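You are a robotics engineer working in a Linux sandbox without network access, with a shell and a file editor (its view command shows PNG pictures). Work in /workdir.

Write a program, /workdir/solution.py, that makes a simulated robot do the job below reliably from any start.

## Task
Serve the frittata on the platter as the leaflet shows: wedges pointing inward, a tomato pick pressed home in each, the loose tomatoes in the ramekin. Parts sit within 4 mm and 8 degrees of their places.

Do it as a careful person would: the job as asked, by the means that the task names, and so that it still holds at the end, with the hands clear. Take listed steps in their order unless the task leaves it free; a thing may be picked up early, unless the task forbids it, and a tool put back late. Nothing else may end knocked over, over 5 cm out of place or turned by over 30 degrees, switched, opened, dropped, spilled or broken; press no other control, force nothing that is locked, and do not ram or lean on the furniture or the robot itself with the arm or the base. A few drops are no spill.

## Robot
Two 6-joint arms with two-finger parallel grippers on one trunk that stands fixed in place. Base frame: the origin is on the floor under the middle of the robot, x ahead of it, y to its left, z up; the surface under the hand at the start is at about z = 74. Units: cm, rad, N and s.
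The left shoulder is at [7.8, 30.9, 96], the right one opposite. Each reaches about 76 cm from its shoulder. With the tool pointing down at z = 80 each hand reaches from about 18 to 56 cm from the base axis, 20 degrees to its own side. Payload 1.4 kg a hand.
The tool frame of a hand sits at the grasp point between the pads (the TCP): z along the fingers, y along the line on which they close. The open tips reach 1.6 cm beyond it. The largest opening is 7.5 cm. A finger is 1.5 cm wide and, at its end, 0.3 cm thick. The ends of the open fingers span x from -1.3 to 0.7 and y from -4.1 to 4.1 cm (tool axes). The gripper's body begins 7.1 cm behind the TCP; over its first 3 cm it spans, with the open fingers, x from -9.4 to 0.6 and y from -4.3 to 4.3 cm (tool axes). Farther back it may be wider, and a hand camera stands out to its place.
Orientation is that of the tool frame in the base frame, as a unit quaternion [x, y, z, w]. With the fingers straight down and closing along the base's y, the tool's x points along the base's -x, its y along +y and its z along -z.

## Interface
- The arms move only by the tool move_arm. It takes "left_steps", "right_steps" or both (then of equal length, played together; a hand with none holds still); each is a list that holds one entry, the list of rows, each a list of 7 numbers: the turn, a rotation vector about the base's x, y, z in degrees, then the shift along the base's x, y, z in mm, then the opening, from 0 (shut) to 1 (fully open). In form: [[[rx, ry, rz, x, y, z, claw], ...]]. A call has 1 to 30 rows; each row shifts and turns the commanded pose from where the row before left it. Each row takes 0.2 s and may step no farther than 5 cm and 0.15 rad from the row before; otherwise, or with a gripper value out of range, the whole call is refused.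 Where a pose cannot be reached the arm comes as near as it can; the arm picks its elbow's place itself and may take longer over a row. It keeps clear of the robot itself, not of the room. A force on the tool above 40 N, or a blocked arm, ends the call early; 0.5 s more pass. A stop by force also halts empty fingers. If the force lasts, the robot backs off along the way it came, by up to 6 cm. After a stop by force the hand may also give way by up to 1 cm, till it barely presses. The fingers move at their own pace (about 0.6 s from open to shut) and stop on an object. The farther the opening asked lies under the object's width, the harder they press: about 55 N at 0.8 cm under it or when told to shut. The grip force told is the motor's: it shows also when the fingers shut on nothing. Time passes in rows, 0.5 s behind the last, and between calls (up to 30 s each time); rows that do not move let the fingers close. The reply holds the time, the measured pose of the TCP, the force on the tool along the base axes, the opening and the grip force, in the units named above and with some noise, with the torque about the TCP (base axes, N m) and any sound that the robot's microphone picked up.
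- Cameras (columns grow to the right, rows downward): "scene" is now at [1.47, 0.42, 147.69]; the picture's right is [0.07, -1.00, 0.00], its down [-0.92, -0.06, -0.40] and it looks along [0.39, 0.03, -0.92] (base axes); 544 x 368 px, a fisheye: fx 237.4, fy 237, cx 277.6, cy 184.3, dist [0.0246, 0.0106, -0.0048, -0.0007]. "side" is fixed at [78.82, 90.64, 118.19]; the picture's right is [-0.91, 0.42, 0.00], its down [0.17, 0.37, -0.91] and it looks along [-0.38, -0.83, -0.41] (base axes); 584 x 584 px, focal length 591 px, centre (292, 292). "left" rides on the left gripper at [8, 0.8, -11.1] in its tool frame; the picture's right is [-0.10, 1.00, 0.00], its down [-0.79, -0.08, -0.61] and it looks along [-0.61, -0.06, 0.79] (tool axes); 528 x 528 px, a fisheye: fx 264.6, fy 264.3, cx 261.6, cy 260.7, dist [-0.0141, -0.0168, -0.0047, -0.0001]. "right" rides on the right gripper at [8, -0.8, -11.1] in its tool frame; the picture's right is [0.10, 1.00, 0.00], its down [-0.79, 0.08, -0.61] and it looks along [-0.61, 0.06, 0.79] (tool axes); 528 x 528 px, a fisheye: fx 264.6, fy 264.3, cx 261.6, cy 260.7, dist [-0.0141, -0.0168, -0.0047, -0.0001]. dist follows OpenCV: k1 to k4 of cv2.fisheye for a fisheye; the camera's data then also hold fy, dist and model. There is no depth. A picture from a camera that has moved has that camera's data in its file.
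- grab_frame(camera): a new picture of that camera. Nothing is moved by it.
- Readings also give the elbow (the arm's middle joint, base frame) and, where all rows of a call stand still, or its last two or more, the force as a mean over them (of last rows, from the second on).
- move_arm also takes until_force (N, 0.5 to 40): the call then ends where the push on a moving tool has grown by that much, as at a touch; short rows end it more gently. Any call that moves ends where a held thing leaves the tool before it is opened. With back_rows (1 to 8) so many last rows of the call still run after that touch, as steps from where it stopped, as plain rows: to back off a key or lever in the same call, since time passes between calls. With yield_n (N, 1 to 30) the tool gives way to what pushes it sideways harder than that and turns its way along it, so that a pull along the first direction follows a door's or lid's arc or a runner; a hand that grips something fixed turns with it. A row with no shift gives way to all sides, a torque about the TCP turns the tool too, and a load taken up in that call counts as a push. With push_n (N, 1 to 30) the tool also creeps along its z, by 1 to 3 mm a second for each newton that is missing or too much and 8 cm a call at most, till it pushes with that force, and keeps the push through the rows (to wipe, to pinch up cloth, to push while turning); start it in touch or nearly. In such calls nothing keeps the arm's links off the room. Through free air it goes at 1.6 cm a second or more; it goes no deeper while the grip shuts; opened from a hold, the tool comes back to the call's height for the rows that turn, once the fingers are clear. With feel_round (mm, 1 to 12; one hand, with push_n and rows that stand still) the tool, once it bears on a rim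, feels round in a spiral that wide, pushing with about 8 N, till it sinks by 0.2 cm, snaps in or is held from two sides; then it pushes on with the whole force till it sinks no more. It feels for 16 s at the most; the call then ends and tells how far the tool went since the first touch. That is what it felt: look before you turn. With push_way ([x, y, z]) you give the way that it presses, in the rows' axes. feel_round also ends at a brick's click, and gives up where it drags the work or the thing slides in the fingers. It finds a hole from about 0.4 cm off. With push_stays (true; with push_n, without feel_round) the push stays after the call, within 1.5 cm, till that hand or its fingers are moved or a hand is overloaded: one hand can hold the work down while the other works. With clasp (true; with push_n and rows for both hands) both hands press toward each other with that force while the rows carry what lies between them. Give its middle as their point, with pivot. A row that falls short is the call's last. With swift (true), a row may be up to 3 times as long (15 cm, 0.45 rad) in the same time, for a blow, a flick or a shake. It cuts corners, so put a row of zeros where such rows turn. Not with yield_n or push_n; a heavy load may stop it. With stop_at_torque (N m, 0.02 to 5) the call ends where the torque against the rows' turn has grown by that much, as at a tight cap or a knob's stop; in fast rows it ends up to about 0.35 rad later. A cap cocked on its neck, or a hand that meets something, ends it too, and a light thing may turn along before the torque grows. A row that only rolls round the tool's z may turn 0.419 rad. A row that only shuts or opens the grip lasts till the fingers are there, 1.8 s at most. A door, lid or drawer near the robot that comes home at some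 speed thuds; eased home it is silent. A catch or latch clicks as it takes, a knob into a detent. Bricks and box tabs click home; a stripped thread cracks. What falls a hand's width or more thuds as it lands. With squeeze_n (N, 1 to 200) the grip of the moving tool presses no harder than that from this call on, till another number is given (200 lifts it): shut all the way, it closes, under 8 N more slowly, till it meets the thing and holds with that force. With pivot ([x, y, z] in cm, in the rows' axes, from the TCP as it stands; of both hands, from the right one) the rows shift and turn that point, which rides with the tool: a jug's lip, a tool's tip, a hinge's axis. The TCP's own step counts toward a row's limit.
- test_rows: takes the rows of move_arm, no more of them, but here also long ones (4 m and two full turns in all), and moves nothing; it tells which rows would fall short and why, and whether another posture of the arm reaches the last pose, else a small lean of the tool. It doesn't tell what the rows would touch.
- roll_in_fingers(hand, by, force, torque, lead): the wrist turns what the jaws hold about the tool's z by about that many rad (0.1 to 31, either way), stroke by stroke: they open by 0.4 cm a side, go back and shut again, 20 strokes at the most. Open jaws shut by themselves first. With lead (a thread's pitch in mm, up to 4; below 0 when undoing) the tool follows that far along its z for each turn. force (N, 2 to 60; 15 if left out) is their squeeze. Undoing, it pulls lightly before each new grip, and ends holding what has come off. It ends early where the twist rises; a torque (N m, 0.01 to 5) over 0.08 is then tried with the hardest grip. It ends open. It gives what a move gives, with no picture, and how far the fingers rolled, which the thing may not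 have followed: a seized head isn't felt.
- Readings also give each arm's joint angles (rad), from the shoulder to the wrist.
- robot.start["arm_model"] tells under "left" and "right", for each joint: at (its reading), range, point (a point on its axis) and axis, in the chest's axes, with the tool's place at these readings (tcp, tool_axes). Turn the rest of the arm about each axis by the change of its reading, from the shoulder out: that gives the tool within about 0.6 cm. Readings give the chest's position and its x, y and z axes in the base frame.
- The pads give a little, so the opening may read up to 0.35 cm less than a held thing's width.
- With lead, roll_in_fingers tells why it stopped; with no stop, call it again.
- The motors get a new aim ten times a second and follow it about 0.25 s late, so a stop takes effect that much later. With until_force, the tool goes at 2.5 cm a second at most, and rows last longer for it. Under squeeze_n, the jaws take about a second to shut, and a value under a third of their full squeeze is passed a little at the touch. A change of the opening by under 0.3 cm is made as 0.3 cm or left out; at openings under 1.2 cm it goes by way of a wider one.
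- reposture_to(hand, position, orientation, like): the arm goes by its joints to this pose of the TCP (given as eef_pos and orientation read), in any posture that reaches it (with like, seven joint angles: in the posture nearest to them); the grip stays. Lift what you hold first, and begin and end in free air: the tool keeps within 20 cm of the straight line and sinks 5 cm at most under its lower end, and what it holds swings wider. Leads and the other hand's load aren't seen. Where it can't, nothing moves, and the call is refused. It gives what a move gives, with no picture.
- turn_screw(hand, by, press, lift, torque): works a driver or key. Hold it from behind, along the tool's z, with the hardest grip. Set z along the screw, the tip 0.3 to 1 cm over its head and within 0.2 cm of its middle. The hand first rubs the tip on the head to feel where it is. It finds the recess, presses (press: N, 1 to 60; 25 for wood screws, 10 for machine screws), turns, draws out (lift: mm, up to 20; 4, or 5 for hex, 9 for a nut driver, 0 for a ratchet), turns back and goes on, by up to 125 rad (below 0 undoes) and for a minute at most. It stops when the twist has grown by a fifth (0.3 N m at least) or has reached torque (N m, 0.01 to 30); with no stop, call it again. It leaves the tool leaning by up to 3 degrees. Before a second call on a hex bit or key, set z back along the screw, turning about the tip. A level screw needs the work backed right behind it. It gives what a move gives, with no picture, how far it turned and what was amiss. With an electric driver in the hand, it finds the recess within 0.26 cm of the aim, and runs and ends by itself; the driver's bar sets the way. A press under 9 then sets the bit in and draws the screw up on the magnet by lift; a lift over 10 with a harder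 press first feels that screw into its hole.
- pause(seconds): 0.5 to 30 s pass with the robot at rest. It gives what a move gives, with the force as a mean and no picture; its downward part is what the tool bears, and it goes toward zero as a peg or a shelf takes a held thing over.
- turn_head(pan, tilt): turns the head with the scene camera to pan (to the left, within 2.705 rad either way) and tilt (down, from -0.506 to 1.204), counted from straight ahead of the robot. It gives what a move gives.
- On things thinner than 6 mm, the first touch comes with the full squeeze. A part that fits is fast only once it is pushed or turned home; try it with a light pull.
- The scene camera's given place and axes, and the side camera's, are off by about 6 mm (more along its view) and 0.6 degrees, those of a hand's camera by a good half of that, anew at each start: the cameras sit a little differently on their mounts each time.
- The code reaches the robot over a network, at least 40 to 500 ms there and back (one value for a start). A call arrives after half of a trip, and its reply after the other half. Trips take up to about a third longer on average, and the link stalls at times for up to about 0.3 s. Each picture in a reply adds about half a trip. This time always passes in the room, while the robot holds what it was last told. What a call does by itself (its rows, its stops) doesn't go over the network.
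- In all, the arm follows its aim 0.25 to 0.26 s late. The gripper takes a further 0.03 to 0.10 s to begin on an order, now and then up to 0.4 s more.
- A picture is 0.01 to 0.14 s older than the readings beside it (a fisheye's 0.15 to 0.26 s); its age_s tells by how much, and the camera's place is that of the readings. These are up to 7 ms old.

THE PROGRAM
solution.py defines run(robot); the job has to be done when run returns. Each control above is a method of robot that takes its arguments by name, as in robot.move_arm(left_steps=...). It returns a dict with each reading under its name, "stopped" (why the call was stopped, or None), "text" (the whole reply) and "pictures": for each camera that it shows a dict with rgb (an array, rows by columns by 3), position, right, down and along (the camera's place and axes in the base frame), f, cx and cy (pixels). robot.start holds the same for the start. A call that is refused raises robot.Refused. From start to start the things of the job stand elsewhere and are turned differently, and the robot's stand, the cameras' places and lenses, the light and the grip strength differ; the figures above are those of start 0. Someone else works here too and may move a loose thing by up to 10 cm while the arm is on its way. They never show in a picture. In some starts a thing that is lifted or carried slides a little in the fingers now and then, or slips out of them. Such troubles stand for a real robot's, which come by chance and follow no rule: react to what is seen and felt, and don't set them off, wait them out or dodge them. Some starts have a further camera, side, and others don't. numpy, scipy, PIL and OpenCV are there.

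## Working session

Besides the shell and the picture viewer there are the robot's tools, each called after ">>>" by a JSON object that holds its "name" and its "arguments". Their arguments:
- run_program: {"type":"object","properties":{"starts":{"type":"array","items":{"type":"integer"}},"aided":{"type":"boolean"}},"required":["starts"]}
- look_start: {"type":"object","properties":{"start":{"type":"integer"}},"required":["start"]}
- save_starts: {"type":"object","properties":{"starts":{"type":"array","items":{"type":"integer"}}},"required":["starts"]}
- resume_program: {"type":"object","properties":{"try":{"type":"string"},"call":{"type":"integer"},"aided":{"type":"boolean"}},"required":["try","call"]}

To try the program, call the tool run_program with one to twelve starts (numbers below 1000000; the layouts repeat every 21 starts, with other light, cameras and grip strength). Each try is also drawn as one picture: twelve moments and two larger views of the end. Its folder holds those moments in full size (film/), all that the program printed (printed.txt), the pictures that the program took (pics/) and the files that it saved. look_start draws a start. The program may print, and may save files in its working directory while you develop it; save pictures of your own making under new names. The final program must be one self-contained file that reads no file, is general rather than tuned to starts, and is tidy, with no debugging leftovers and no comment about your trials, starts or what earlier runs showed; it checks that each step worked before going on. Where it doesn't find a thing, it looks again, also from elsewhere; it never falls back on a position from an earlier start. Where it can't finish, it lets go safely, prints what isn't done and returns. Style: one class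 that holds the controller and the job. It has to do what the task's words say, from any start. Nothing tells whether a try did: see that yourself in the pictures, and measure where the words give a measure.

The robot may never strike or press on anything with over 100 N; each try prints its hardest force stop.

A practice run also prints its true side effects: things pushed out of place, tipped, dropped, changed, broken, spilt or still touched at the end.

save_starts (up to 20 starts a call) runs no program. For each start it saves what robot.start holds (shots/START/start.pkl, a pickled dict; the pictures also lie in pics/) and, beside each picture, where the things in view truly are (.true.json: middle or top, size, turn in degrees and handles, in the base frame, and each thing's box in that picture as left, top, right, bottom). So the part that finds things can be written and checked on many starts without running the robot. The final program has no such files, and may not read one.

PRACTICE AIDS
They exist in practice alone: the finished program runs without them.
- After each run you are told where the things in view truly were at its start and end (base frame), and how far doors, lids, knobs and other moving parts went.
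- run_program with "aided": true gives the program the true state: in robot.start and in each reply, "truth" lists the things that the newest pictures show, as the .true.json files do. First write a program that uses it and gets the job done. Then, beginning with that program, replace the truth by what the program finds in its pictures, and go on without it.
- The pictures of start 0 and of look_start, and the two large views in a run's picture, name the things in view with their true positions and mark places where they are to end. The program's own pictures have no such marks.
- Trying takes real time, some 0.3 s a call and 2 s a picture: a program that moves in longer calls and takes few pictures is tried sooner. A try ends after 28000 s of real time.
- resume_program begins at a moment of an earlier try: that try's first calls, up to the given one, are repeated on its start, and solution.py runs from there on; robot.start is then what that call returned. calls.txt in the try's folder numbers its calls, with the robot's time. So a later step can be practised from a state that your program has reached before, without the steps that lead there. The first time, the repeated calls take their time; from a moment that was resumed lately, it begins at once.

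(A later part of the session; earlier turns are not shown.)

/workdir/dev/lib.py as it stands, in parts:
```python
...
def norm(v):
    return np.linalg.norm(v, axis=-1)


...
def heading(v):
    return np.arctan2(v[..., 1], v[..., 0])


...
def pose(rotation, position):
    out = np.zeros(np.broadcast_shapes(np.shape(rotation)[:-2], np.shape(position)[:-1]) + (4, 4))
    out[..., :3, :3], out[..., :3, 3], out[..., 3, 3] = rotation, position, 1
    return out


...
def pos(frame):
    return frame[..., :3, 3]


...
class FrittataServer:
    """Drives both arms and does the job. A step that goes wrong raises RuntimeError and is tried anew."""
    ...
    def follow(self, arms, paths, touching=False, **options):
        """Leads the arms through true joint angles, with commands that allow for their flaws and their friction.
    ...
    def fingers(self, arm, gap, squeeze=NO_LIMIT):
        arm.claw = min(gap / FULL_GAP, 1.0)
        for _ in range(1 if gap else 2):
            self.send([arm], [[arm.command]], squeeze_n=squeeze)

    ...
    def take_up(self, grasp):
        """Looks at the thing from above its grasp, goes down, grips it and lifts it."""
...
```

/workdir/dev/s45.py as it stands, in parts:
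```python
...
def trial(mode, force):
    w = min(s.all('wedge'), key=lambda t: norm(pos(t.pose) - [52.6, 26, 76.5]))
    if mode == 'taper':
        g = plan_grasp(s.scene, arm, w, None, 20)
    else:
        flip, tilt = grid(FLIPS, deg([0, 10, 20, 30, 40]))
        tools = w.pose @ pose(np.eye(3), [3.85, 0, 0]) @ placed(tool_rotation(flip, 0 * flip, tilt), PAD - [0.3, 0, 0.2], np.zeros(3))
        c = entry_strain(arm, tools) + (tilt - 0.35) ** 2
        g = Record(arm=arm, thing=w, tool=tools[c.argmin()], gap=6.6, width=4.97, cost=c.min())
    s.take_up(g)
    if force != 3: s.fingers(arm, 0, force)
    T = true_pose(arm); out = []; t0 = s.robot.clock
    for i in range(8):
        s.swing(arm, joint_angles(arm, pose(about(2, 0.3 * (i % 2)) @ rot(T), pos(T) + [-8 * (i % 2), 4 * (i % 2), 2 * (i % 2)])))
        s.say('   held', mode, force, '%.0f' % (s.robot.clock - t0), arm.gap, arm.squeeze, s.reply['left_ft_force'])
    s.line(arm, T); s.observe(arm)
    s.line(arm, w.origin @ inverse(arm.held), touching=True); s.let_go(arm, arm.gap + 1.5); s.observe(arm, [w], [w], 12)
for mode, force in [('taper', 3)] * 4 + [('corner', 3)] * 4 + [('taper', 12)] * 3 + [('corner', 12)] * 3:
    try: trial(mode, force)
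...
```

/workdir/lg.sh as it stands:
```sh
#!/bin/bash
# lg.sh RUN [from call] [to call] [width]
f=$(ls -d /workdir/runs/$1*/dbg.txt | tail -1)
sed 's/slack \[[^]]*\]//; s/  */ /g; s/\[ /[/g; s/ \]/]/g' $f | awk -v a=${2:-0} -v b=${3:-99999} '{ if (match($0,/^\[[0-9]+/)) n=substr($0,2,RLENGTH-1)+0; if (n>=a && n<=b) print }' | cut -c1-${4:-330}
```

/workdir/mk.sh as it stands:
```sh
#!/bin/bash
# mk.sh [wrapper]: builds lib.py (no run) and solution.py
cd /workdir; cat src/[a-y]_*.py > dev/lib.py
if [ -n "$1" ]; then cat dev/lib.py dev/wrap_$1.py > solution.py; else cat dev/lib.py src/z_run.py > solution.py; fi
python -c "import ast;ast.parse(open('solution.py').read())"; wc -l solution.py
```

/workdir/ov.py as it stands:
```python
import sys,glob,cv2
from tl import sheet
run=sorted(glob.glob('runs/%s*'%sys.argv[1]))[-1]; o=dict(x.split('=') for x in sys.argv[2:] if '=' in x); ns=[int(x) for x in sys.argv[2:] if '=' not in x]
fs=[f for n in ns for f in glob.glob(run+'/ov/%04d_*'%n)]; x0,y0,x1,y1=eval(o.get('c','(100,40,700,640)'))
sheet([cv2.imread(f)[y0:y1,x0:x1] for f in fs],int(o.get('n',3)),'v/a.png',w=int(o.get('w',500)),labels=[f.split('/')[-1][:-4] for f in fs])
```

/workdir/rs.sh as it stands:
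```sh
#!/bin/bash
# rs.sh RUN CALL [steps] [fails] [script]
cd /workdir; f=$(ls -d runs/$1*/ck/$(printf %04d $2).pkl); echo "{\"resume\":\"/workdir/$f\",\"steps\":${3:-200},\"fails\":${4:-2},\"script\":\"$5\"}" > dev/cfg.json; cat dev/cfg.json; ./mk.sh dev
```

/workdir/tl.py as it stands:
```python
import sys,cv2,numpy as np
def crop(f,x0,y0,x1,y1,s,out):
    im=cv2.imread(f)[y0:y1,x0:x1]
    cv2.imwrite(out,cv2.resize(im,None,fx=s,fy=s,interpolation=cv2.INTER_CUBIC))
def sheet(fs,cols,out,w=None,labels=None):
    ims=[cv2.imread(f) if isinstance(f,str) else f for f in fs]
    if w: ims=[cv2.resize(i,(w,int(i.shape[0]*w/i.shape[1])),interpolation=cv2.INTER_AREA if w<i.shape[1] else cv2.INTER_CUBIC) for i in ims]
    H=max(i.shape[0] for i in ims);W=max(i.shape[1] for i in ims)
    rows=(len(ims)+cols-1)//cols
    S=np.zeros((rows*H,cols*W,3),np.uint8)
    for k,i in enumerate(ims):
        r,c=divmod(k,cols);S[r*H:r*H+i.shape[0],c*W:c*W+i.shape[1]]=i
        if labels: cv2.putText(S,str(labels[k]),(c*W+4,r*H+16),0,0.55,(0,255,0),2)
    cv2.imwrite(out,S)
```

```bash
cd /workdir; ./lg.sh 041 0 9999 250 | grep -v "settle\|PARK" | awk '/ held /{printf "%s/%s/%s ", $6,$7,$8; next} {print}' | cut -c1-330
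```

```text
[48 0s] TAKE left wedge [52.56 26.09 76.51] gap 5.9 cost 0.5 ybt [28. 0. 38.] at [0.84 -0. 0.3]
[50 122s] obs l | wedge [52.51 26.04 76.53] 27.4 d[-0.04 0.03 -0.39 -0.05 -0.04 0.03] m0.99/100 true [52.6, 26.0, 76.5] 27.0/0
[53 128s] fingers 3.62 (3.69, 4.6)
[55 130s] fingers 0.00 3 (3.69, 4.9)
[56 130s] obs l | wedge [52.58 26.13 76.49] 27.5 d[-0.03 0.05 0.11 0.07 0.09 -0.04] m0.90/62 true [52.5, 26.0, 76.5] 28.0/0
2/3.69/5.2 5/3.69/4.9 9/(left/hand): 3/stopped/in [60 142s] RECOVER
[60 142s] SEEK
[66 156s] TAKE left wedge [52.28 27.65 76.44] gap 5.9 cost 0.5 ybt [30. -2. 39.] at [0.84 0. 0.3]
[68 163s] obs l | wedge [52.22 27.43 76.53] 30.5 d[1.24 1.4 0.1 -0.06 -0.23 0.09] m0.98/100 true [52.2, 27.3, 76.5] 30.0/0
[72 172s] fingers 3.59 (3.69, 6.3)
[74 174s] fingers 0.00 3 (3.69, 6.4)
[75 174s] obs l | wedge [52.31 27.37 76.49] 30.3 d[-0.01 0.03 -0.18 0.09 -0.06 -0.04] m0.91/64 true [52.2, 27.3, 76.5] 30.0/0
2/3.69/6.2 5/3.69/6.4 8/3.69/6.6 11/3.69/6.8 11/(left/hand): 3/stopped/in [81 192s] RECOVER
[81 192s] SEEK
[87 206s] TAKE left wedge [53.26 28.59 76.44] gap 5.9 cost 0.5 ybt [29. -2. 39.] at [0.84 0. 0.3]
[89 213s] obs l | wedge [53.21 28.41 76.53] 29.0 d[1.04 1.45 0.23 -0.05 -0.18 0.09] m0.99/100 true [53.2, 28.3, 76.5] 29.0/0
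[93 222s] fingers 3.64 (3.7, 4.8)
[95 223s] fingers 0.00 3 (3.7, 4.6)
[96 223s] obs l | wedge [53.27 28.34 76.48] 28.8 d[-0.02 0.07 -0.18 0.06 -0.07 -0.05] m0.83/60 true [53.2, 28.2, 76.5] 29.0/0
2/3.7/4.8 5/3.7/4.5 8/3.7/4.9 11/3.7/4.4 14/3.7/5.7 17/3.7/4.6 20/3.7/4.8 23/3.7/4.4 6/(left/hand): 3/stopped/in [106 252s] RECOVER
[106 252s] SEEK
[117 285s] SURVEY
[166 413s] TAKE left wedge [50.43 37.19 76.54] gap 5.0 cost 0.1 ybt [-74. -0. -8.] at [0.83 -0. -0.1]
[168 448s] obs l | wedge [50.47 37.24 76.52] 105.8 d[-0.03 -0.05 -0.46 0.03 0.05 -0.02] m0.82/100 true [50.4, 37.0, 76.5] 105.0/0
[175 465s] fingers 3.60 (3.58, 0.1)
[176 467s] fingers 3.30 (3.28, 0.0)
[177 468s] fingers 3.00 (2.98, 0.1)
[178 469s] fingers 2.70 (2.68, 0.1)
[179 470s] fingers 5.03 (5.08, 0.1)
[180 473s] PRINT LOST taper 3 the grip on the wedge failed
[180 473s] RECOVER
[180 473s] SEEK
[186 483s] TAKE left wedge [46.56 27.44 76.58] gap 6.6 cost 0.0 ybt [37. 2. 23.] at [3.64 0. -0.29]
[188 490s] obs l | wedge [46.5 27.46 76.53] 36.5 d[-3.18 1.02 -0.49 -0.06 0.02 -0.05] m0.96/100 true [46.4, 27.3, 76.5] 36.0/0
[192 499s] fingers 5.00 (5.04, 3.5)
[194 501s] fingers 0.00 3 (5.04, 4.0)
[195 501s] obs l | wedge [46.53 27.46 76.52] 36.6 d[-0. 0.01 0.15 0.03 0. -0.01] m0.95/82 true [46.4, 27.3, 76.5] 37.0/0
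2/5.02/2.8 8/(left/hand): 3/stopped/in [198 509s] RECOVER
[198 509s] SEEK
[204 522s] TAKE left wedge [50.46 37.06 76.58] gap 6.6 cost 0.0 ybt [102. -2. 20.] at [3.64 -0. -0.29]
[207 533s] obs l | wedge [50.47 37.27 76.51] 102.0 d[-0.55 1.58 0.05 0. 0.22 -0.07] m1.00/100 true [50.4, 37.1, 76.5] 102.0/0
[210 540s] fingers 4.99 (5.04, 4.0)
[212 541s] fingers 0.00 3 (5.04, 4.1)
[213 541s] obs l | wedge [50.45 37.36 76.51] 101.9 d[0.02 -0.04 -0.06 -0.02 0.09 -0.] m0.91/86 true [50.4, 37.1, 76.5] 102.0/0
10/(left/hand): 3/stopped/in [214 544s] RECOVER
[214 544s] SEEK
[220 559s] TAKE left wedge [42.63 32.81 76.21] gap 6.6 cost 0.0 ybt [26. -1. 19.] at [3.64 0. -0.29]
[223 569s] obs l | wedge [42.83 32.4 76.12] 25.7 d[1.35 -0.45 -0.73 0.2 -0.41 -0.09] m0.69/83 true [42.6, 32.3, 76.5] 26.0/0
[227 578s] fingers 4.99 (5.03, 3.9)
[229 580s] fingers 0.00 3 (5.03, 3.6)
[230 580s] obs l | wedge [42.8 32.46 76.11] 25.3 d[-0. 0.01 -0.39 -0.03 0.05 -0.01] m0.74/73 true [42.6, 32.3, 76.5] 25.0/0
2/5.02/3.3 5/5.02/3.3 8/5.02/3.3 11/5.02/3.9 14/5.02/3.4 17/5.02/3.3 20/5.02/3.0 23/5.02/3.9 [241 610s] obs l | HELD [3.54 -0.11 -0.44] at [43.19 32.73 80.35] d[-0.53 -2.92 -1.73 0.14 -0.15 -0.01] m0.82/84 b16 true [43.2, 32.6, 80.0] 28.0/9
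[243 614s] fingers 6.52 (6.52, 0.1)
[245 616s] obs l | wedge [42.55 32.45 76.54] 26.1 d[-0.14 0.11 0.77 -0.02 0.01 0.22] m0.96/100 true [42.5, 32.3, 76.5] 26.0/0
[245 616s] TAKE left wedge [42.55 32.45 76.54] gap 6.6 cost 0.0 ybt [26. 0. 20.] at [3.64 -0. -0.29]
[247 619s] obs l | wedge [42.5 32.44 76.53] 26.1 d[-0.03 0. 0. -0.04 -0.01 -0.01] m0.91/100 true [42.5, 32.3, 76.5] 26.0/0
[250 625s] fingers 4.94 (5.0, 4.1)
[252 627s] fingers 0.00 3 (5.0, 4.5)
[253 627s] obs l | wedge [42.54 32.44 76.51] 24.8 d[-0.04 0.03 -1.25 0.04 0. -0.02] m0.91/85 true [42.5, 32.3, 76.5] 25.0/0
2/5.0/4.9 5/5.0/4.6 8/5.0/4.3 11/5.0/4.4 14/5.0/3.9 17/5.0/4.5 20/5.0/4.7 23/5.0/4.3 [264 656s] obs l | HELD [3.45 0. -0.42] at [43.29 32.82 80.55] d[-0.33 -0.14 0.12 0.01 0. 0.01] m0.84/85 b20 true [43.2, 32.7, 80.5] 25.0/0
[266 660s] fingers 6.50 (6.5, 0.0)
[268 663s] obs l | wedge [42.49 32.35 76.53] 25.1 d[0.05 -0.26 0.15 -0.06 -0.03 0.02] m0.93/100 true [42.5, 32.2, 76.5] 25.0/0
[268 663s] TAKE left wedge [42.49 32.35 76.53] gap 5.9 cost 0.5 ybt [25. 0. 38.] at [0.84 -0. 0.3]
[270 667s] obs l | wedge [42.48 32.29 76.52] 25.0 d[-0.11 -0.01 -0.05 -0.01 -0.06 -0.01] m0.89/100 true [42.5, 32.2, 76.5] 25.0/0
[273 674s] fingers 3.62 (3.69, 5.5)
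[275 675s] fingers 0.00 3 (3.69, 5.4)
[276 675s] obs l | wedge [42.51 32.2 76.5] 24.9 d[0.01 0.02 -0.14 0.03 -0.09 -0.02] m0.77/61 true [42.5, 32.1, 76.5] 25.0/0
9/(left/hand): 12/stopped/in [277 678s] RECOVER
[277 678s] SEEK
[283 694s] TAKE left wedge [44.89 33.43 76.5] gap 5.9 cost 0.5 ybt [25. -1. 38.] at [0.84 0. 0.3]
[285 700s] obs l | wedge [44.91 33.2 76.53] 25.5 d[0.59 0.44 -0. 0.01 -0.22 0.03] m0.90/100 true [44.9, 33.1, 76.5] 26.0/0
[289 710s] fingers 3.60 (3.67, 5.0)
[291 711s] fingers 0.00 3 (3.67, 4.6)
[292 711s] obs l | wedge [44.98 33.18 76.49] 25.5 d[0.01 0.03 -0.01 0.07 -0.02 -0.04] m0.79/63 true [45.0, 33.1, 76.5] 26.0/0
[295 716s] fingers 0.00 12 (3.58, 11.8)
2/3.58/12.0 5/3.58/12.3 8/3.58/12.3 11/3.58/11.6 14/3.58/11.9 17/3.58/12.1 20/3.58/12.4 23/3.56/11.8 [305 743s] obs l | HELD [1.03 -0.13 0.97] at [45.66 33.62 80.42] d[-2.48 -0.11 1.56 -0.01 -0.04 0.15] m0.79/62 b38 true [45.6, 33.6, 80.5] 26.0/1
[307 747s] fingers 5.06 (5.06, 0.1)
[309 749s] obs l | wedge [44.79 33.21 76.53] 25.7 d[-0.1 -0.56 -0.07 -0.07 0.03 0.02] m0.91/100 true [44.8, 33.1, 76.5] 26.0/0
[309 749s] TAKE left wedge [44.79 33.21 76.53] gap 5.9 cost 0.5 ybt [26. -0. 38.] at [0.84 0. 0.3]
[311 752s] obs l | wedge [44.79 33.18 76.53] 25.6 d[-0.01 0.01 -0.02 -0. -0.03 -0.] m0.88/100 true [44.8, 33.1, 76.5] 26.0/0
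[314 759s] fingers 3.58 (3.67, 6.1)
[316 760s] fingers 0.00 3 (3.67, 6.9)
[317 760s] obs l | wedge [44.85 33.17 76.49] 25.5 d[0.03 0.01 -0.09 0.07 -0.01 -0.03] m0.78/63 true [44.8, 33.0, 76.5] 26.0/0
[320 766s] fingers 0.00 12 (3.62, 10.3)
2/3.62/9.5 5/3.62/10.2 8/3.62/9.7 11/3.62/9.6 14/3.62/9.5 17/3.62/9.8 20/3.62/9.9 23/3.62/9.7 [330 792s] obs l | HELD [1.02 -0.09 0.92] at [45.29 33.7 80.44] d[-0.85 -1.07 0.44 -0.03 -0.02 0.13] m0.76/62 b38 true [45.2, 33.6, 80.5] 25.0/0
[332 796s] fingers 5.11 (5.12, 0.2)
[334 799s] obs l | wedge [44.81 33.4 76.53] 25.4 d[-0.22 0.03 0.05 -0.1 0.09 0.1] m0.89/100 true [44.8, 33.3, 76.5] 26.0/0
[334 799s] TAKE left wedge [44.81 33.4 76.53] gap 6.6 cost 0.0 ybt [25. -0. 20.] at [3.64 -0. -0.29]
[336 802s] obs l | wedge [44.82 33.45 76.53] 25.5 d[0.09 0.02 0.11 0.02 0.05 0.] m0.88/100 true [44.8, 33.3, 76.5] 26.0/0
[342 817s] fingers 4.93 (4.99, 4.3)
[344 818s] fingers 0.00 3 (4.99, 4.5)
[345 818s] obs l | wedge [44.88 33.46 76.52] 25.2 d[-0.03 0. -0.33 0.06 0.01 -0.01] m0.94/86 true [44.8, 33.3, 76.5] 25.0/0
[348 823s] fingers 0.00 12 (4.92, 7.5)
2/4.92/7.6 5/4.92/8.0 8/4.92/7.6 12/4.92/6.8 15/4.92/7.8 18/4.92/7.6 21/4.92/7.4 24/4.92/7.7 [358 850s] obs l | HELD [3.24 -0.03 -0.25] at [45.7 34.12 80.84] d[0.43 0.04 -0.05 0.01 0. 0.04] m0.78/80 b20 true [45.6, 34.0, 80.9] 26.0/0
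[360 854s] fingers 6.43 (6.43, 0.1)
[362 857s] obs l | wedge [44.79 33.45 76.53] 25.1 d[-0.06 -0.25 -0.07 -0.08 -0.01 0.] m0.89/100 true [44.8, 33.3, 76.5] 25.0/0
[362 857s] TAKE left wedge [44.79 33.45 76.53] gap 6.6 cost 0.0 ybt [25. -0. 20.] at [3.64 0. -0.29]
[364 860s] obs l | wedge [44.8 33.47 76.53] 25.2 d[0.09 0.02 0.11 0.01 0.02 -0.] m0.89/100 true [44.8, 33.3, 76.5] 25.0/0
[370 874s] fingers 4.95 (5.0, 4.5)
[372 876s] fingers 0.00 3 (5.0, 4.5)
[373 876s] obs l | wedge [44.88 33.47 76.52] 25.1 d[-0.03 -0. -0.12 0.08 0. -0.01] m0.95/86 true [44.8, 33.3, 76.5] 25.0/0
[376 881s] fingers 0.00 12 (4.9, 9.4)
2/4.9/9.7 5/4.9/9.6 8/4.9/9.2 11/4.9/9.3 15/4.9/9.2 18/4.9/9.6 21/4.9/10.2 24/4.9/9.5 [386 908s] obs l | HELD [3.44 -0.14 -0.32] at [45.58 33.72 80.88] d[-0.02 -0.98 -0.24 0.02 0.01 0.09] m0.76/83 b19 true [45.5, 33.6, 80.8] 26.0/2
[388 912s] fingers 6.40 (6.39, 0.1)
[390 915s] obs l | wedge [44.62 33.43 76.53] 25.1 d[0.12 -0.48 0. -0.06 -0.05 -0.1] m0.88/100 true [44.6, 33.3, 76.5] 25.0/0
[390 915s] TAKE left wedge [44.62 33.43 76.53] gap 6.6 cost 0.0 ybt [25. 0. 20.] at [3.64 -0. -0.29]
[392 918s] obs l | wedge [44.61 33.42 76.53] 25.0 d[-0. -0. -0.05 -0.01 -0.01 0.] m0.89/100 true [44.6, 33.3, 76.5] 25.0/0
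[396 927s] fingers 4.91 (4.98, 4.9)
[398 928s] fingers 0.00 3 (4.98, 5.1)
[399 928s] obs l | wedge [44.69 33.43 76.52] 24.7 d[-0.04 -0.01 -0.32 0.07 0.01 -0.01] m0.91/86 true [44.6, 33.3, 76.5] 25.0/0
[402 934s] fingers 0.00 12 (4.85, 12.3)
2/4.85/11.9 5/4.85/12.2 8/4.85/12.1 12/4.85/12.1 15/4.85/11.7 18/4.85/12.0 21/4.85/12.2 24/4.85/11.8 [412 961s] obs l | HELD [3.24 -0.06 -0.35] at [45.7 33.97 80.82] d[0.33 -0.44 -0.13 0. -0. 0.07] m0.75/83 b20 true [45.6, 33.8, 80.9] 25.0/0
[414 965s] fingers 6.35 (6.35, 0.1)
[416 967s] obs l | wedge [44.31 33.41 76.53] 24.8 d[-0.15 -0.04 -0. -0.11 -0.03 0.07] m0.87/100 true [44.3, 33.3, 76.5] 25.0/0
```

```bash
cd /workdir; python - <<'E'
s = open('dev/s45.py').read()
s = s.replace("    s.take_up(g)\n    if force != 3: s.fingers(arm, 0, force)\n", "    s.fingers = lambda a, gap, sq=200: type(s).fingers(s, a, gap, force if sq == 3 else sq)\n    try: s.take_up(g)\n    finally: del s.fingers\n")
s = s.replace("[('taper', 3)] * 4 + [('corner', 3)] * 4 + [('taper', 12)] * 3 + [('corner', 12)] * 3", "[('taper', 14), ('corner', 14)] * 4 + [('taper', 3)] * 2")
s = s.replace("norm(pos(t.pose) - [52.6, 26, 76.5])", "norm(pos(t.pose) - [52.6, 26, 76.5]) + 20 * (t.pose[2, 2] < 0.99)")
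open('dev/s46.py', 'w').write(s)
E
./rs.sh 040_start14 48 1 1 /workdir/dev/s46.py
```

```text
{"resume":"/workdir/runs/040_start14/ck/0048.pkl","steps":1,"fails":1,"script":"/workdir/dev/s46.py"}
2349 solution.py
```

>>> {"name": "resume_program", "arguments": {"try": "040_start14", "call": 48, "aided": true}}

```text
start 14: the program ran to its end; ended at 653 s after 240 calls; force stops 0; side effects: none; picture: runs/042_start14/film.png
truly, at the start (base frame, cm): serving platter middle [56.5, -4.0, 74.8], turned -90.0 degrees; salad ramekin middle [65.9, -27.2, 75.7], turned -92.0 degrees; salad tomato middle [58.6, -40.3, 75.2], turned 179.0 degrees; salad tomato middle [25.7, -38.7, 75.2], turned 178.0 degrees; salad tomato middle [27.9, -25.3, 75.2], turned -99.0 degrees; salad tomato middle [36.7, -18.5, 75.2], turned 8.0 degrees; frittata wedge middle [38.8, 37.8, 75.4], turned 21.0 degrees; frittata wedge middle [50.4, 37.0, 76.5], turned 105.0 degrees; frittata wedge middle [39.4, 19.0, 75.7], turned -73.0 degrees; frittata wedge middle [61.0, 43.3, 75.3], turned -97.0 degrees; frittata wedge middle [52.6, 26.0, 76.5], turned 27.0 degrees; frittata wedge middle [68.5, 14.2, 75.7], turned -149.0 degrees; tomato pick middle [43.6, -29.5, 75.8], turned 71.0 degrees; tomato pick middle [56.0, -46.6, 75.2], turned -156.0 degrees; tomato pick middle [40.0, -41.9, 75.2], turned -81.0 degrees; tomato pick middle [63.7, -36.4, 75.2], turned -172.0 degrees
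truly, at the end (base frame, cm): serving platter middle [56.5, -4.0, 74.8], turned -90.0 degrees; salad ramekin middle [65.9, -27.2, 75.7], turned -92.0 degrees; salad tomato middle [58.6, -40.3, 75.2], turned 179.0 degrees; salad tomato middle [25.7, -38.7, 75.2], turned 178.0 degrees; salad tomato middle [27.9, -25.3, 75.2], turned -99.0 degrees; salad tomato middle [36.7, -18.5, 75.2], turned 8.0 degrees; frittata wedge middle [38.8, 37.8, 75.4], turned 21.0 degrees; frittata wedge middle [50.4, 37.0, 76.5], turned 105.0 degrees; frittata wedge middle [39.3, 19.0, 75.7], turned -74.0 degrees; frittata wedge middle [61.0, 43.3, 75.3], turned -97.0 degrees; frittata wedge middle [51.6, 29.3, 76.5], turned 35.0 degrees; frittata wedge middle [68.5, 14.2, 75.7], turned -149.0 degrees; tomato pick middle [43.6, -29.5, 75.8], turned 71.0 degrees; tomato pick middle [56.0, -46.6, 75.2], turned -156.0 degrees; tomato pick middle [40.0, -41.9, 75.2], turned -81.0 degrees; tomato pick middle [63.7, -36.4, 75.2], turned -172.0 degrees
LOST taper 3 stopped in row 6 (left hand): the held thing left the tool; the commanded pose is now the measured one
calls 288 [0, 0, 0] 0 real 627
```

```bash
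cd /workdir; ./lg.sh 042 0 9999 250 | grep -v "settle\|PARK\|obs l | wedge\|RECOVER\|TEXT" | awk '/s\] held /{printf "%s/%s/%s ", $6,$7,$8; next} {print}' | cut -c1-330
```

```text
[48 0s] TAKE left wedge [52.56 26.09 76.51] gap 5.9 cost 0.5 ybt [28. 0. 38.] at [0.84 -0. 0.3]
[53 128s] fingers 3.62 200 (3.69, 4.8)
[55 130s] fingers 0.00 14 (3.59, 11.8)
2/3.59/12.0 5/3.39/10.9 8/3.39/11.7 11/3.39/11.8 14/3.39/11.9 17/3.39/11.6 20/3.39/11.1 23/3.39/11.6 [67 160s] obs l | HELD [0.9 -0.07 1.14] at [52.99 26.64 80.] d[-0.82 -1.76 0.63 -0.1 -0. 0.15] m0.88/60 b36 true [53.1, 26.6, 79.9] 27.0/2
[69 164s] fingers 4.89 (4.9, 0.1)
[71 166s] TAKE left wedge [52.73 26.18 76.54] gap 6.6 cost 0.0 ybt [27. -0. 20.] at [3.64 0. -0.29]
[77 179s] fingers 4.91 200 (4.98, 5.4)
[79 181s] fingers 0.00 14 (4.87, 11.3)
2/4.87/11.0 6/4.87/11.0 10/4.87/10.6 13/4.87/10.5 17/4.87/11.1 20/4.87/10.8 24/4.87/11.2 28/4.87/10.5 [91 215s] obs l | HELD [3.36 -0.09 -0.36] at [53.38 26.64 80.58] d[0.22 -1.22 -0.03 -0. -0. 0.07] m0.99/82 b19 true [53.3, 26.5, 80.6] 28.0/1
[93 219s] fingers 6.37 (6.37, 0.0)
[95 221s] TAKE left wedge [52.62 26.14 76.54] gap 5.9 cost 0.5 ybt [28. 0. 38.] at [0.84 -0. 0.3]
[101 234s] fingers 3.59 200 (3.69, 6.7)
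[103 236s] fingers 0.00 14 (3.6, 13.7)
2/3.6/12.8 5/3.6/12.3 8/3.44/13.0 11/3.44/13.2 14/3.44/13.1 17/3.44/12.8 20/3.44/12.4 23/3.44/12.7 [115 266s] obs l | HELD [0.86 -0.13 1.05] at [53.44 26.5 80.39] d[-4.57 1.16 2.27 -0.12 -0.07 0.11] m0.90/59 b40 true [53.4, 26.4, 80.4] 28.0/1
[117 270s] fingers 4.93 (4.93, 0.0)
[119 272s] TAKE left wedge [52.69 26.27 76.53] gap 6.6 cost 0.0 ybt [27. -0. 20.] at [3.64 -0. -0.29]
[127 291s] fingers 4.95 200 (5.0, 3.9)
[129 293s] fingers 0.00 14 (4.87, 10.0)
2/4.87/9.2 6/4.87/10.0 9/4.87/9.7 13/4.87/9.5 17/4.87/10.4 20/4.87/9.7 24/4.87/9.2 28/4.87/9.8 [141 326s] obs l | HELD [3.49 0.03 -0.28] at [53.4 26.68 81.01] d[0.09 -1.09 0.13 0.01 0. 0.07] m1.00/78 b19 true [53.3, 26.5, 81.1] 26.0/0
[143 330s] fingers 6.37 (6.37, 0.0)
[145 333s] TAKE left wedge [52.6 26.16 76.54] gap 5.9 cost 0.5 ybt [26. -0. 38.] at [0.84 -0. 0.3]
[150 344s] fingers 3.59 200 (3.66, 5.2)
[152 345s] fingers 0.00 14 (3.56, 11.6)
2/3.56/11.3 5/3.58/10.0 8/3.58/10.9 11/3.58/10.6 14/3.58/10.8 17/3.58/10.6 20/3.58/10.1 23/3.58/10.4 [164 375s] obs l | HELD [0.89 0.01 0.94] at [53.11 26.77 80.64] d[0.05 -12.41 1.09 -0.05 0.07 -0.05] m0.86/56 b26 true [53.7, 26.9, 79.6] 26.0/29
[166 379s] fingers 5.02 (5.02, 0.0)
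[168 382s] TAKE left wedge [53.3 26.26 76.97] gap 6.6 cost 0.0 ybt [27. 0. 17.] at [3.64 -0. -0.29]
[174 394s] fingers 4.94 200 (5.0, 4.5)
[176 396s] fingers 0.00 14 (4.88, 10.5)
2/4.88/10.5 6/4.88/10.5 10/4.88/10.8 14/4.88/11.3 18/4.88/10.7 21/4.88/10.0 25/4.88/10.6 29/4.88/10.2 [188 431s] obs l | HELD [3.33 -0.08 -0.2] at [54.42 26.61 81.73] d[-0.15 -1.09 0.12 -0.01 -0. 0.12] m0.99/83 b18 true [54.4, 26.5, 81.6] 27.0/1
[190 435s] fingers 6.38 (6.38, 0.1)
[192 438s] TAKE left wedge [53.15 26.34 76.54] gap 5.9 cost 0.5 ybt [27. 0. 38.] at [0.84 0. 0.3]
[198 452s] fingers 3.60 200 (3.7, 7.2)
[200 453s] fingers 0.00 14 (3.62, 13.4)
2/3.62/12.7 5/3.62/12.7 8/3.62/12.6 11/3.62/12.8 14/3.62/12.7 17/3.62/12.4 20/3.62/13.8 23/3.62/12.8 [212 483s] obs l | HELD [1.02 -0.05 1.13] at [53.72 26.83 80.51] d[0.19 -2.78 0.62 -0.07 0.03 0.17] m0.95/62 b36 true [54.0, 26.8, 80.3] 27.0/4
[214 487s] fingers 4.90 (4.91, 0.0)
[216 490s] TAKE left wedge [53.25 26.56 76.54] gap 6.6 cost 0.0 ybt [28. -0. 20.] at [3.64 -0. -0.29]
[224 508s] fingers 4.93 200 (4.99, 5.1)
[226 510s] fingers 0.00 14 (4.88, 10.5)
2/4.88/10.9 6/4.88/10.5 10/4.87/10.6 13/4.87/11.0 17/4.87/10.6 20/4.88/10.1 24/4.87/10.6 28/4.87/11.0 [238 544s] obs l | HELD [3.2 -0.12 -0.51] at [53.98 27.02 81.09] d[0.35 -1.11 0.05 0.02 -0.01 0.07] m0.99/83 b19 true [53.9, 26.8, 81.1] 29.0/0
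[240 548s] fingers 6.37 (6.37, 0.0)
[242 550s] TAKE left wedge [53.2 26.73 76.54] gap 5.9 cost 0.5 ybt [29. 0. 38.] at [0.84 -0. 0.3]
[247 561s] fingers 3.59 200 (3.65, 4.3)
[249 562s] fingers 0.00 3 (3.65, 4.9)
2/3.65/4.6 5/3.65/4.8 8/3.65/4.5 11/3.65/4.8 14/3.65/4.5 [257 582s] PRINT LOST taper 3 stopped in row 6 (left hand): the held thing left the tool; the commanded pose is now the measured one
[257 582s] SEEK
[263 597s] TAKE left wedge [51.16 29.58 76.67] gap 5.0 cost 0.4 ybt [35. -1. 36.] at [0.77 -0. -0.1]
[269 614s] fingers 3.67 200 (3.67, 1.1)
[270 615s] fingers 3.39 200 (3.48, 11.5)
[272 617s] fingers 0.00 3 (3.54, 7.1)
2/3.54/7.2 5/3.54/6.9 8/3.54/7.1 11/3.54/6.5 14/3.54/7.3 17/3.39/5.9 20/3.39/5.2 23/3.39/5.7 [284 647s] obs l | HELD [0.55 -0.1 0.85] at [52.1 30.02 80.2] d[-0.84 0.87 0.17 0.05 -0. 0.17] m0.81/53 b37 true [52.2, 29.9, 80.1] 36.0/1
[286 650s] fingers 4.88 (4.88, 0.2)
```

```bash
cd /workdir/dev; cat > ckv.py <<'E'
from lib import *
import pickle, sys, glob
np.set_printoptions(precision=2, suppress=True, linewidth=200)
def load(run, n):
    n, d = pickle.load(open(glob.glob('/workdir/runs/%s*/ck/%04d.pkl' % (run, n))[0], 'rb'))
    s = FrittataServer.__new__(FrittataServer); vars(s).update(d); s.scene.field = np.load(glob.glob('/workdir/runs/%s*/' % run)[0] + s.field_file.split('/')[-1]).astype(np.float32) if glob.glob('/workdir/runs/%s*/' % run + s.field_file.split('/')[-1]) else np.load(s.field_file).astype(np.float32)
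    return s
if __name__ == '__main__':
    s = load(sys.argv[1], int(sys.argv[2]))
    for t in s.scene.things: print(t.kind, pos(t.pose), 'yaw %.0f' % np.degrees(heading(t.pose[:3, 0])), 'z', t.pose[:3, 2], 'm%.2f/%d' % (t.match, t.due), t.home, t.tries)
E
python ckv.py 040_start14 440 | grep "wedge\|board"; ls ../runs/040_start14/pics | sed -n '1,400p' | grep -n "^02[34]\|^2[34]" | head; ls ../runs/040_start14/pics | wc -l
```

```text
board [53.82 25.25 73.94] yaw -0 z [0. 0. 1.] m0.91/47 False 0
wedge [50.76  1.74 76.12] yaw 31 z [ 0.01 -0.01  1.  ] m0.98/191 True 1
wedge [60.72 56.54 76.47] yaw 112 z [ 0.1  -0.23  0.97] m0.58/45 False 0
wedge [50.91 -7.5  76.09] yaw -29 z [-0.    0.01  1.  ] m0.87/110 True 1
wedge [ 42.93 -12.04  76.15] yaw -88 z [0.   0.01 1.  ] m0.88/32 True 1
wedge [35.19 -7.75 76.14] yaw -149 z [0. 0. 1.] m0.89/92 True 1
wedge [42.83  6.14 76.47] yaw 92 z [-0.  0.  1.] m0.83/200 True 1
23:023_left.json
24:023_left.png
119:230_left.json
120:230_left.png
121:234_left.json
122:234_left.png
123:236_left.json
124:236_left.png
125:238_left.json
126:238_left.png
242
```

```bash
cd /workdir; ./lg.sh 041 100 188 250; python ov.py 041 168 186 n=2 w=600
```

```text
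[100 235s] held taper 3 8 3.7 4.9 [-0.1, -0.5, -1.1]
[101 238s] held taper 3 11 3.7 4.4 [-0.9, -0.5, -0.6]
[102 241s] held taper 3 14 3.7 5.7 [-2.3, 0.9, -1.4]
[103 244s] held taper 3 17 3.7 4.6 [2.1, 0.1, -1.5]
[104 247s] held taper 3 20 3.7 4.8 [0.4, 0.5, -1.3]
[105 250s] held taper 3 23 3.7 4.4 [-0.2, 0.2, -0.7]
 TEXT 106 stopped in row 6 (left hand): the held thing left the tool; the commanded pose is now the measured one
[106 252s] PRINT LOST taper 3 stopped in row 6 (left hand): the held thing left the tool; the commanded pose is now the measured one
[106 252s] RECOVER
[106 252s] SEEK
[117 285s] SURVEY
[117 285s] PARK
[119 301s] PARK
[166 413s] TAKE left wedge [50.43 37.19 76.54] gap 5.0 cost 0.1 ybt [-74. -0. -8.] at [0.83 -0. -0.1]
[168 448s] obs l | wedge [50.47 37.24 76.52] 105.8 d[-0.03 -0.05 -0.46 0.03 0.05 -0.02] m0.82/100 true [50.4, 37.0, 76.5] 105.0/0
[170 454s] settle l 2 [0.11 0.02 0.02]
[174 464s] settle l 4 [-0.31 2.29 0.44]
[175 465s] fingers 3.60 (3.58, 0.1)
[176 467s] fingers 3.30 (3.28, 0.0)
[177 468s] fingers 3.00 (2.98, 0.1)
[178 469s] fingers 2.70 (2.68, 0.1)
[179 470s] fingers 5.03 (5.08, 0.1)
[180 473s] PRINT LOST taper 3 the grip on the wedge failed
[180 473s] RECOVER
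[180 473s] SEEK
[186 483s] TAKE left wedge [46.56 27.44 76.58] gap 6.6 cost 0.0 ybt [37. 2. 23.] at [3.64 0. -0.29]
[188 490s] obs l | wedge [46.5 27.46 76.53] 36.5 d[-3.18 1.02 -0.49 -0.06 0.02 -0.05] m0.96/100 true [46.4, 27.3, 76.5] 36.0/0
```

```bash
cd /workdir/dev; ls ../runs/041_start14/pics | grep png | tr '\n' ' ' | cut -c1-900; echo; cat ../runs/041_start14/pics/$(ls ../runs/041_start14/pics | grep json | sed -n 8p) | head -c 600; echo; cat > fo.py <<'E'
from lib import *
import pickle, sys, glob
np.set_printoptions(precision=3, suppress=True, linewidth=200)
f = open(glob.glob('/workdir/runs/%s*/follow.pkl' % sys.argv[1])[0], 'rb')
while True:
    try: d = pickle.load(f)
    except EOFError: break
    if int(sys.argv[2]) <= d['n'] <= int(sys.argv[3]): print(d['n'], d['hand'][0], 'goal', d['goal'], 'lack', d['goal'] - d['t1'], 'cmd-q', d['c1'] - d['q1'], d['F'], d['rows'])
E
python fo.py 041 166 174
```

```text
067_left.png 074_left.png 082_left.png 084_left.png 087_left.png 089_left.png 097_left.png 107_left.png 110_left.png 112_left.png 115_left.png 122_left.png 137_left.png 139_left.png 141_left.png 144_left.png 147_left.png 153_left.png 155_left.png 158_left.png 160_left.png 162_left.png 164_left.png 166_left.png 169_left.png 171_left.png 173_left.png 176_left.png 179_right.png 181_right.png 184_right.png 186_right.png 188_right.png 190_right.png 192_right.png 195_right.png 197_right.png 199_right.png 201_right.png 205_left.png 220_left.png 222_left.png 224_left.png 226_left.png 234_left.png 239_left.png 241_left.png 243_left.png 247_left.png 253_left.png 256_left.png 258_left.png 261_left.png 264_left.png 271_left.png 283_left.png 287_left.png 289_left.png 296_left.png 307_left.png 312_left.png 314_left.png 320_left.png 323_left.png 325_left.png 327_left.png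 330_left.png 337_left.png 351_l

{"position": [52.05, 27.38, 95.35], "right": [-0.9964, -0.0544, -0.0649], "down": [-0.075, 0.9224, 0.3788], "along": [0.0393, 0.3823, -0.9232], "f": 264.6, "cx": 261.6, "cy": 260.7, "fy": 264.3, "dist": [-0.0141, -0.0168, -0.0047, -0.0001], "model": "fisheye", "age_s": 0.183}
166 l goal [ 0.036  0.833  1.053  1.289  0.128 -1.321] lack [-0.004 -0.001 -0.008  0.011  0.003  0.001] cmd-q [-0.006 -0.009 -0.005  0.004  0.005  0.004] [0.3, -0.1, -0.8] 15
168 l goal [ 0.037  0.879  1.093  1.203  0.128 -1.322] lack [ 0.001  0.006 -0.015  0.008 -0.001 -0.   ] cmd-q [-0.002  0.    -0.018  0.005  0.001  0.004] [-4.6, 0.8, -0.5] 6
169 l goal [ 0.036  0.873  1.108  1.187  0.129 -1.322] lack [-0.     0.001  0.    -0.006  0.001  0.001] cmd-q [-0.003 -0.001 -0.01  -0.003  0.003  0.005] [-4.4, 1.1, -0.3] 6
170 l goal [ 0.037  0.907  1.11   1.158  0.128 -1.322] lack [ 0.001  0.025  0.004 -0.026 -0.007  0.   ] cmd-q [-0.002  0.023 -0.006 -0.025 -0.005  0.004] [-7.7, 1.2, 3.3] 6
171 l goal [ 0.037  0.907  1.11   1.158  0.128 -1.322] lack [-0.001  0.01   0.005 -0.015 -0.032 -0.   ] cmd-q [-0.004  0.034 -0.011 -0.039 -0.026  0.004] [-9.0, 0.4, 6.3] 6
172 l goal [ 0.037  0.907  1.11   1.158  0.128 -1.322] lack [-0.055 -0.019  0.013  0.001  0.004  0.048] cmd-q [ 0.001  0.011 -0.    -0.029 -0.022 -0.004] [-6.9, -0.2, 3.6] 6
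173 l goal [ 0.037  0.907  1.11   1.158  0.128 -1.322] lack [ 0.051 -0.017  0.012  0.001  0.001 -0.045] cmd-q [-0.009  0.008  0.002 -0.031 -0.022  0.004] [1.3, 0.4, 3.0] 6
```

View /workdir/v/a.png

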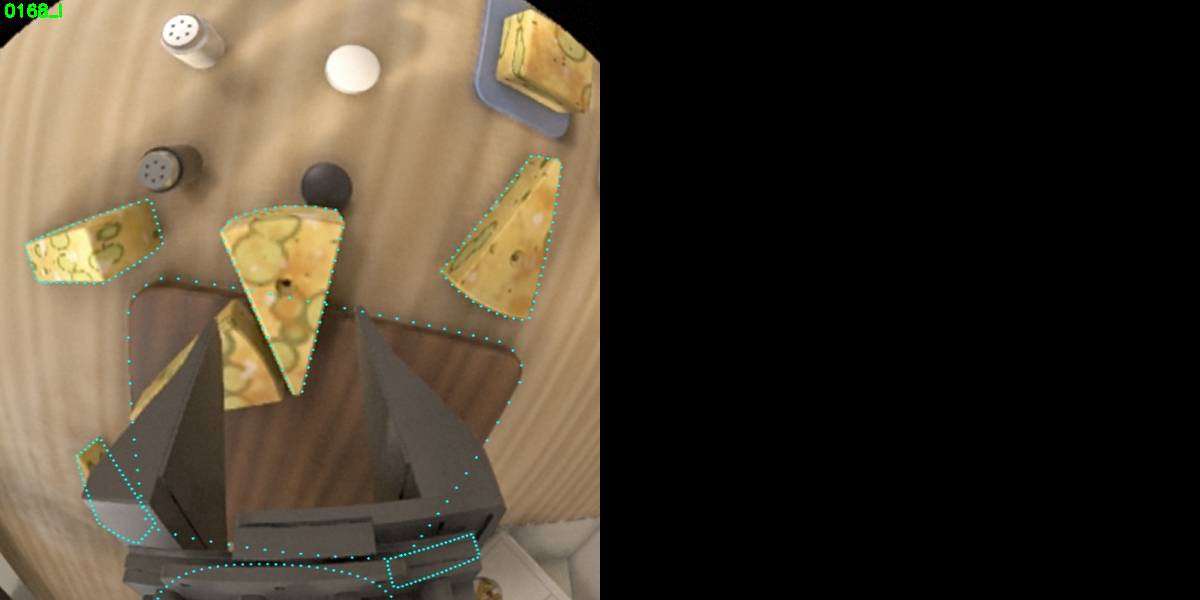

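```bash
cd /workdir; ls dev | tr '\n' ' '; echo; cat dev/mp.py | head -40; echo ----; cat dev/sym.py | head -90; ls dev/*/ | head -40
```

```text
M0.pkl __pycache__ a1.py b1.py b2.py base0.py c1.pkl c1.py c2.py c3.py c4.py c5.pkl c5.py c6.py c7.py cal_005_start0.pkl cal_005_start2.pkl cfg.json ckv.py f1.py f2.py f3.py fg.py fl0.pkl fl1.pkl fl10.pkl fl2.pkl fl3.pkl fl4.pkl fl5.pkl fl6.pkl fl7.pkl fl8.pkl fl9.pkl fls.py fo.py fo2.py g1.py g2.py g3.py g4.py g5.py geo.py h0.npy h1.npy h1.py h10.npy h11.npy h12.npy h13.npy h14.npy h15.npy h16.npy h17.npy h18.npy h19.npy h2.npy h3.npy h4.npy h5.npy h6.npy h7.npy h8.npy h9.npy kin.py leaf1.npy leaf2.npy lib.py lib_old.py m1.pkl m1.py m2.py mp.py o1.py o2.py o3.py o4.py o5.py o6.py occ28.npy occ9.npy off.py p1.py p10.py p11.py p12.py p2.py p3.py p4.py p5.py p6.py p7.py p8.py p9.py pr.py r1.py r2.py r3.py rnd.py s1.py s10.py s2.py s3.py s4.py s40.py s41.py s42.py s43.py s44.py s45.py s46.py s5.py s6.py s7.py s8.py s9.py sv.py sy2.py sym.py t1.py t2.py t3.py t4.py t5.py t6.py t7.py t8.py t9.py truecam.py vis0.py vis1.py w0.pkl w1.pkl w10.pkl w11.pkl w12.pkl w13.pkl w14.pkl w15.pkl w16.pkl w17.pkl w18.pkl w19.pkl w2.pkl w3.pkl w4.pkl w5.pkl w6.pkl w7.pkl w8.pkl w9.pkl wrap_dev.py wrap_survey.py wt.py 
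from g4 import *
def mapimg(n, things=None, k=9, box=(18,88,-62,62)):
    H=np.load(f'/workdir/dev/h{n}.npy')[-len(MAP):]; H[:10]=H[10]
    if things is None: things=world(n)[1].things
    W,Hh=int((box[3]-box[2])*k),int((box[1]-box[0])*k)
    X,Y=np.meshgrid(box[1]-np.arange(Hh)/k,box[3]-np.arange(W)/k,indexing='ij')
    h=ndimage.map_coordinates(H,[(X-MAP[0,0,0])/CELL,(Y-MAP[0,0,1])/CELL],order=0,mode='nearest')
    im=cv2.applyColorMap(np.uint8(np.clip(h/16,0,1)*255),cv2.COLORMAP_JET); im[h==0]=235
    uv=lambda P: np.c_[(box[3]-P[:,1]),(box[1]-P[:,0])]*k
    for t in things:
        for part in t.parts:
            cv2.polylines(im,[cv2.convexHull(np.int32(uv(apply(t.pose,part.points))*16))],True,{'red':(0,0,255),'green':(0,160,0),'egg':(0,150,200),'blue':(255,0,0)}.get(part.tint,(60,60,60)),1,cv2.LINE_AA,4)
    for x in range(20,90,10): cv2.putText(im,str(x),(2,int((box[1]-x)*k)),0,.4,(0,0,0))
    for y in range(-60,61,10): cv2.putText(im,str(y),(int((box[3]-y)*k)-8,Hh-3),0,.4,(0,0,0))
    cv2.putText(im,'L%d'%n,(30,22),0,.8,(255,0,255),2); return im
if __name__=='__main__':
    ims=[mapimg(int(n),k=7) for n in sys.argv[1:]]
    if len(ims)%2: ims.append(ims[0]*0)
    cv2.imwrite('/workdir/v/a.png',np.vstack([np.hstack(ims[i:i+2]) for i in range(0,len(ims),2)]))
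----
from g4 import *
import lib
class Sym(FrittataServer):
    """perfect execution, no vision"""
    def __init__(s, n, verbose=0):
        arms, s.scene = world(n); s.arms = arms; s.left, s.right = arms; s.platter = s.scene.things[0]; s.lost = []; s.v = verbose; s.log = []
        s.troubled, s.checked, s.failures, s.searches = False, False, Counter(), Counter(dict.fromkeys(ORDER, 9))
        s.robot = Record(Refused=KeyError); s.reply = dict(text='snap', stopped=None); s.rows = s.calls = 0; s.turns = 0
        for t in s.scene.things: t.tries = 0; t.hole_seen = False
        for a in arms:
            a.way = np.zeros(6); a.squeeze = 0; a.claw = 1; a.gap = 7.5; a.midlines = [0]; s.put(a, joint_angles(a, HOME[a.name])); a.command = a.reading
    def put(s, a, q):
        r = q
        for _ in range(4): r = r + q - true_angles(a, r, a.way)
        a.reading = a.command = r
    def say(s, *a):
        s.log.append(' '.join(map(str, a)))
        if s.v: print(*a, flush=True)
    def follow(s, arms, paths, touching=False, **k):
        for a, p in zip(arms, paths):
            p = np.array(p); s.calls += 1; s.rows += len(p) + 4
            if joint_room(a, p).min() < -0.1 : s.say('LIMIT', a.name, joint_room(a, p).min().round(2), sys._getframe(2).f_code.co_name)
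            s.put(a, p[-1])
            if a.claw * FULL_GAP > 0 and not a.load: a.gap = a.claw * FULL_GAP
    def send(s, arms, commands, **k):
        for a, c in zip(arms, commands): a.reading = a.command = np.array(c)[-1]
        return True
    def relax(s, arms): pass
    def fingers(s, a, gap, squeeze=20):
        a.claw = gap / FULL_GAP; a.gap = gap or (a.gap if a.load else s.width); a.squeeze = 0 if gap else 5
    def close_on(s, a, width, force): a.gap = width; a.claw = width / FULL_GAP; a.squeeze = 4; return True
    def take_up(s, g):
        s.width = g.width
        s.say('TAKE', g.arm.name[0], g.thing.kind, pos(g.thing.pose).round(), 'w %.1f cost %.1f' % (g.width, g.cost)); super().take_up(g)
    def slide_platter(s, goal): s.width = .5; s.say('SLIDE', goal); super().slide_platter(goal)
    def look(s, arm): t = true_pose(arm); return Record(tool=t, eye=t @ arm.seat, arm=arm)
    def observe(s, arm, *a, **k):
        if arm.load: arm.load.pose = true_pose(arm) @ arm.held
    def refit(s, *a, **k): pass
    def pivot(s, arm): s.turns = 0; super().pivot(arm)
    def sight_pick(s, arm):
        if s.turns: arm.held = pose(about(1, deg(45) - tip_angle(arm.held)) @ rot(arm.held), pos(arm.held))
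        s.turns += 1
    def press(s, arm, f): return True
    def seek(s, t): s.say('SEEK', t.kind, pos(t.pose).round()); s.scene.things.append(t); t.tries = 0; t.hole_seen = False; t.pose = pose(levelled(t), pos(t.pose)); t.pose = shifted(t.pose, (TABLE + 0.05 - apply(t.pose, corners(t))[:, 2].min()) * UP)
    def lay_aside(s, arm, user): t = arm.load; super().lay_aside(arm, user); s.say('ASIDE', t.kind, pos(t.pose).round(), t.pose[2, 2].round(2), true_pose(arm)[:3, 2].round(2))
    def shove(s, arm, w, push): s.say('SHOVE', pos(w.pose).round(), '%.1f' % push.cost); super().shove(arm, w, push)
lib.hole_depth = lambda views, face, others: np.sign(face[0, 2] + face[1, 2] * .3)
if __name__ == '__main__':
    v = sys.argv[1] == 'v'
    for n in map(int, sys.argv[1 + v:]):
        t0 = time.time(); s = Sym(n, v); lib.print = lambda *a: s.say('PRINT', *a); k = 0
        while s.step() and k < 90: k += 1
        s.report()
        keep = [l for l in s.log if not l.startswith(('TAKE', 'ASIDE', 'SLIDE')) or (l.startswith('TAKE') and float(l.split()[-1]) > 6)]
        print(n, 'steps', k, 'asides', sum(l.startswith('ASIDE') for l in s.log), 'rows', s.rows, '%.0fs' % (time.time() - t0), dict(Counter(keep)), flush=True)
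        pickle.dump(s.scene.things, open(f'/tmp/sym{n}.pkl', 'wb'))
b1.cpython-313.pyc
b2.cpython-313.pyc
geo.cpython-313.pyc
kin.cpython-313.pyc
t2.cpython-313.pyc
vis0.cpython-313.pyc
vis1.cpython-313.pyc
```

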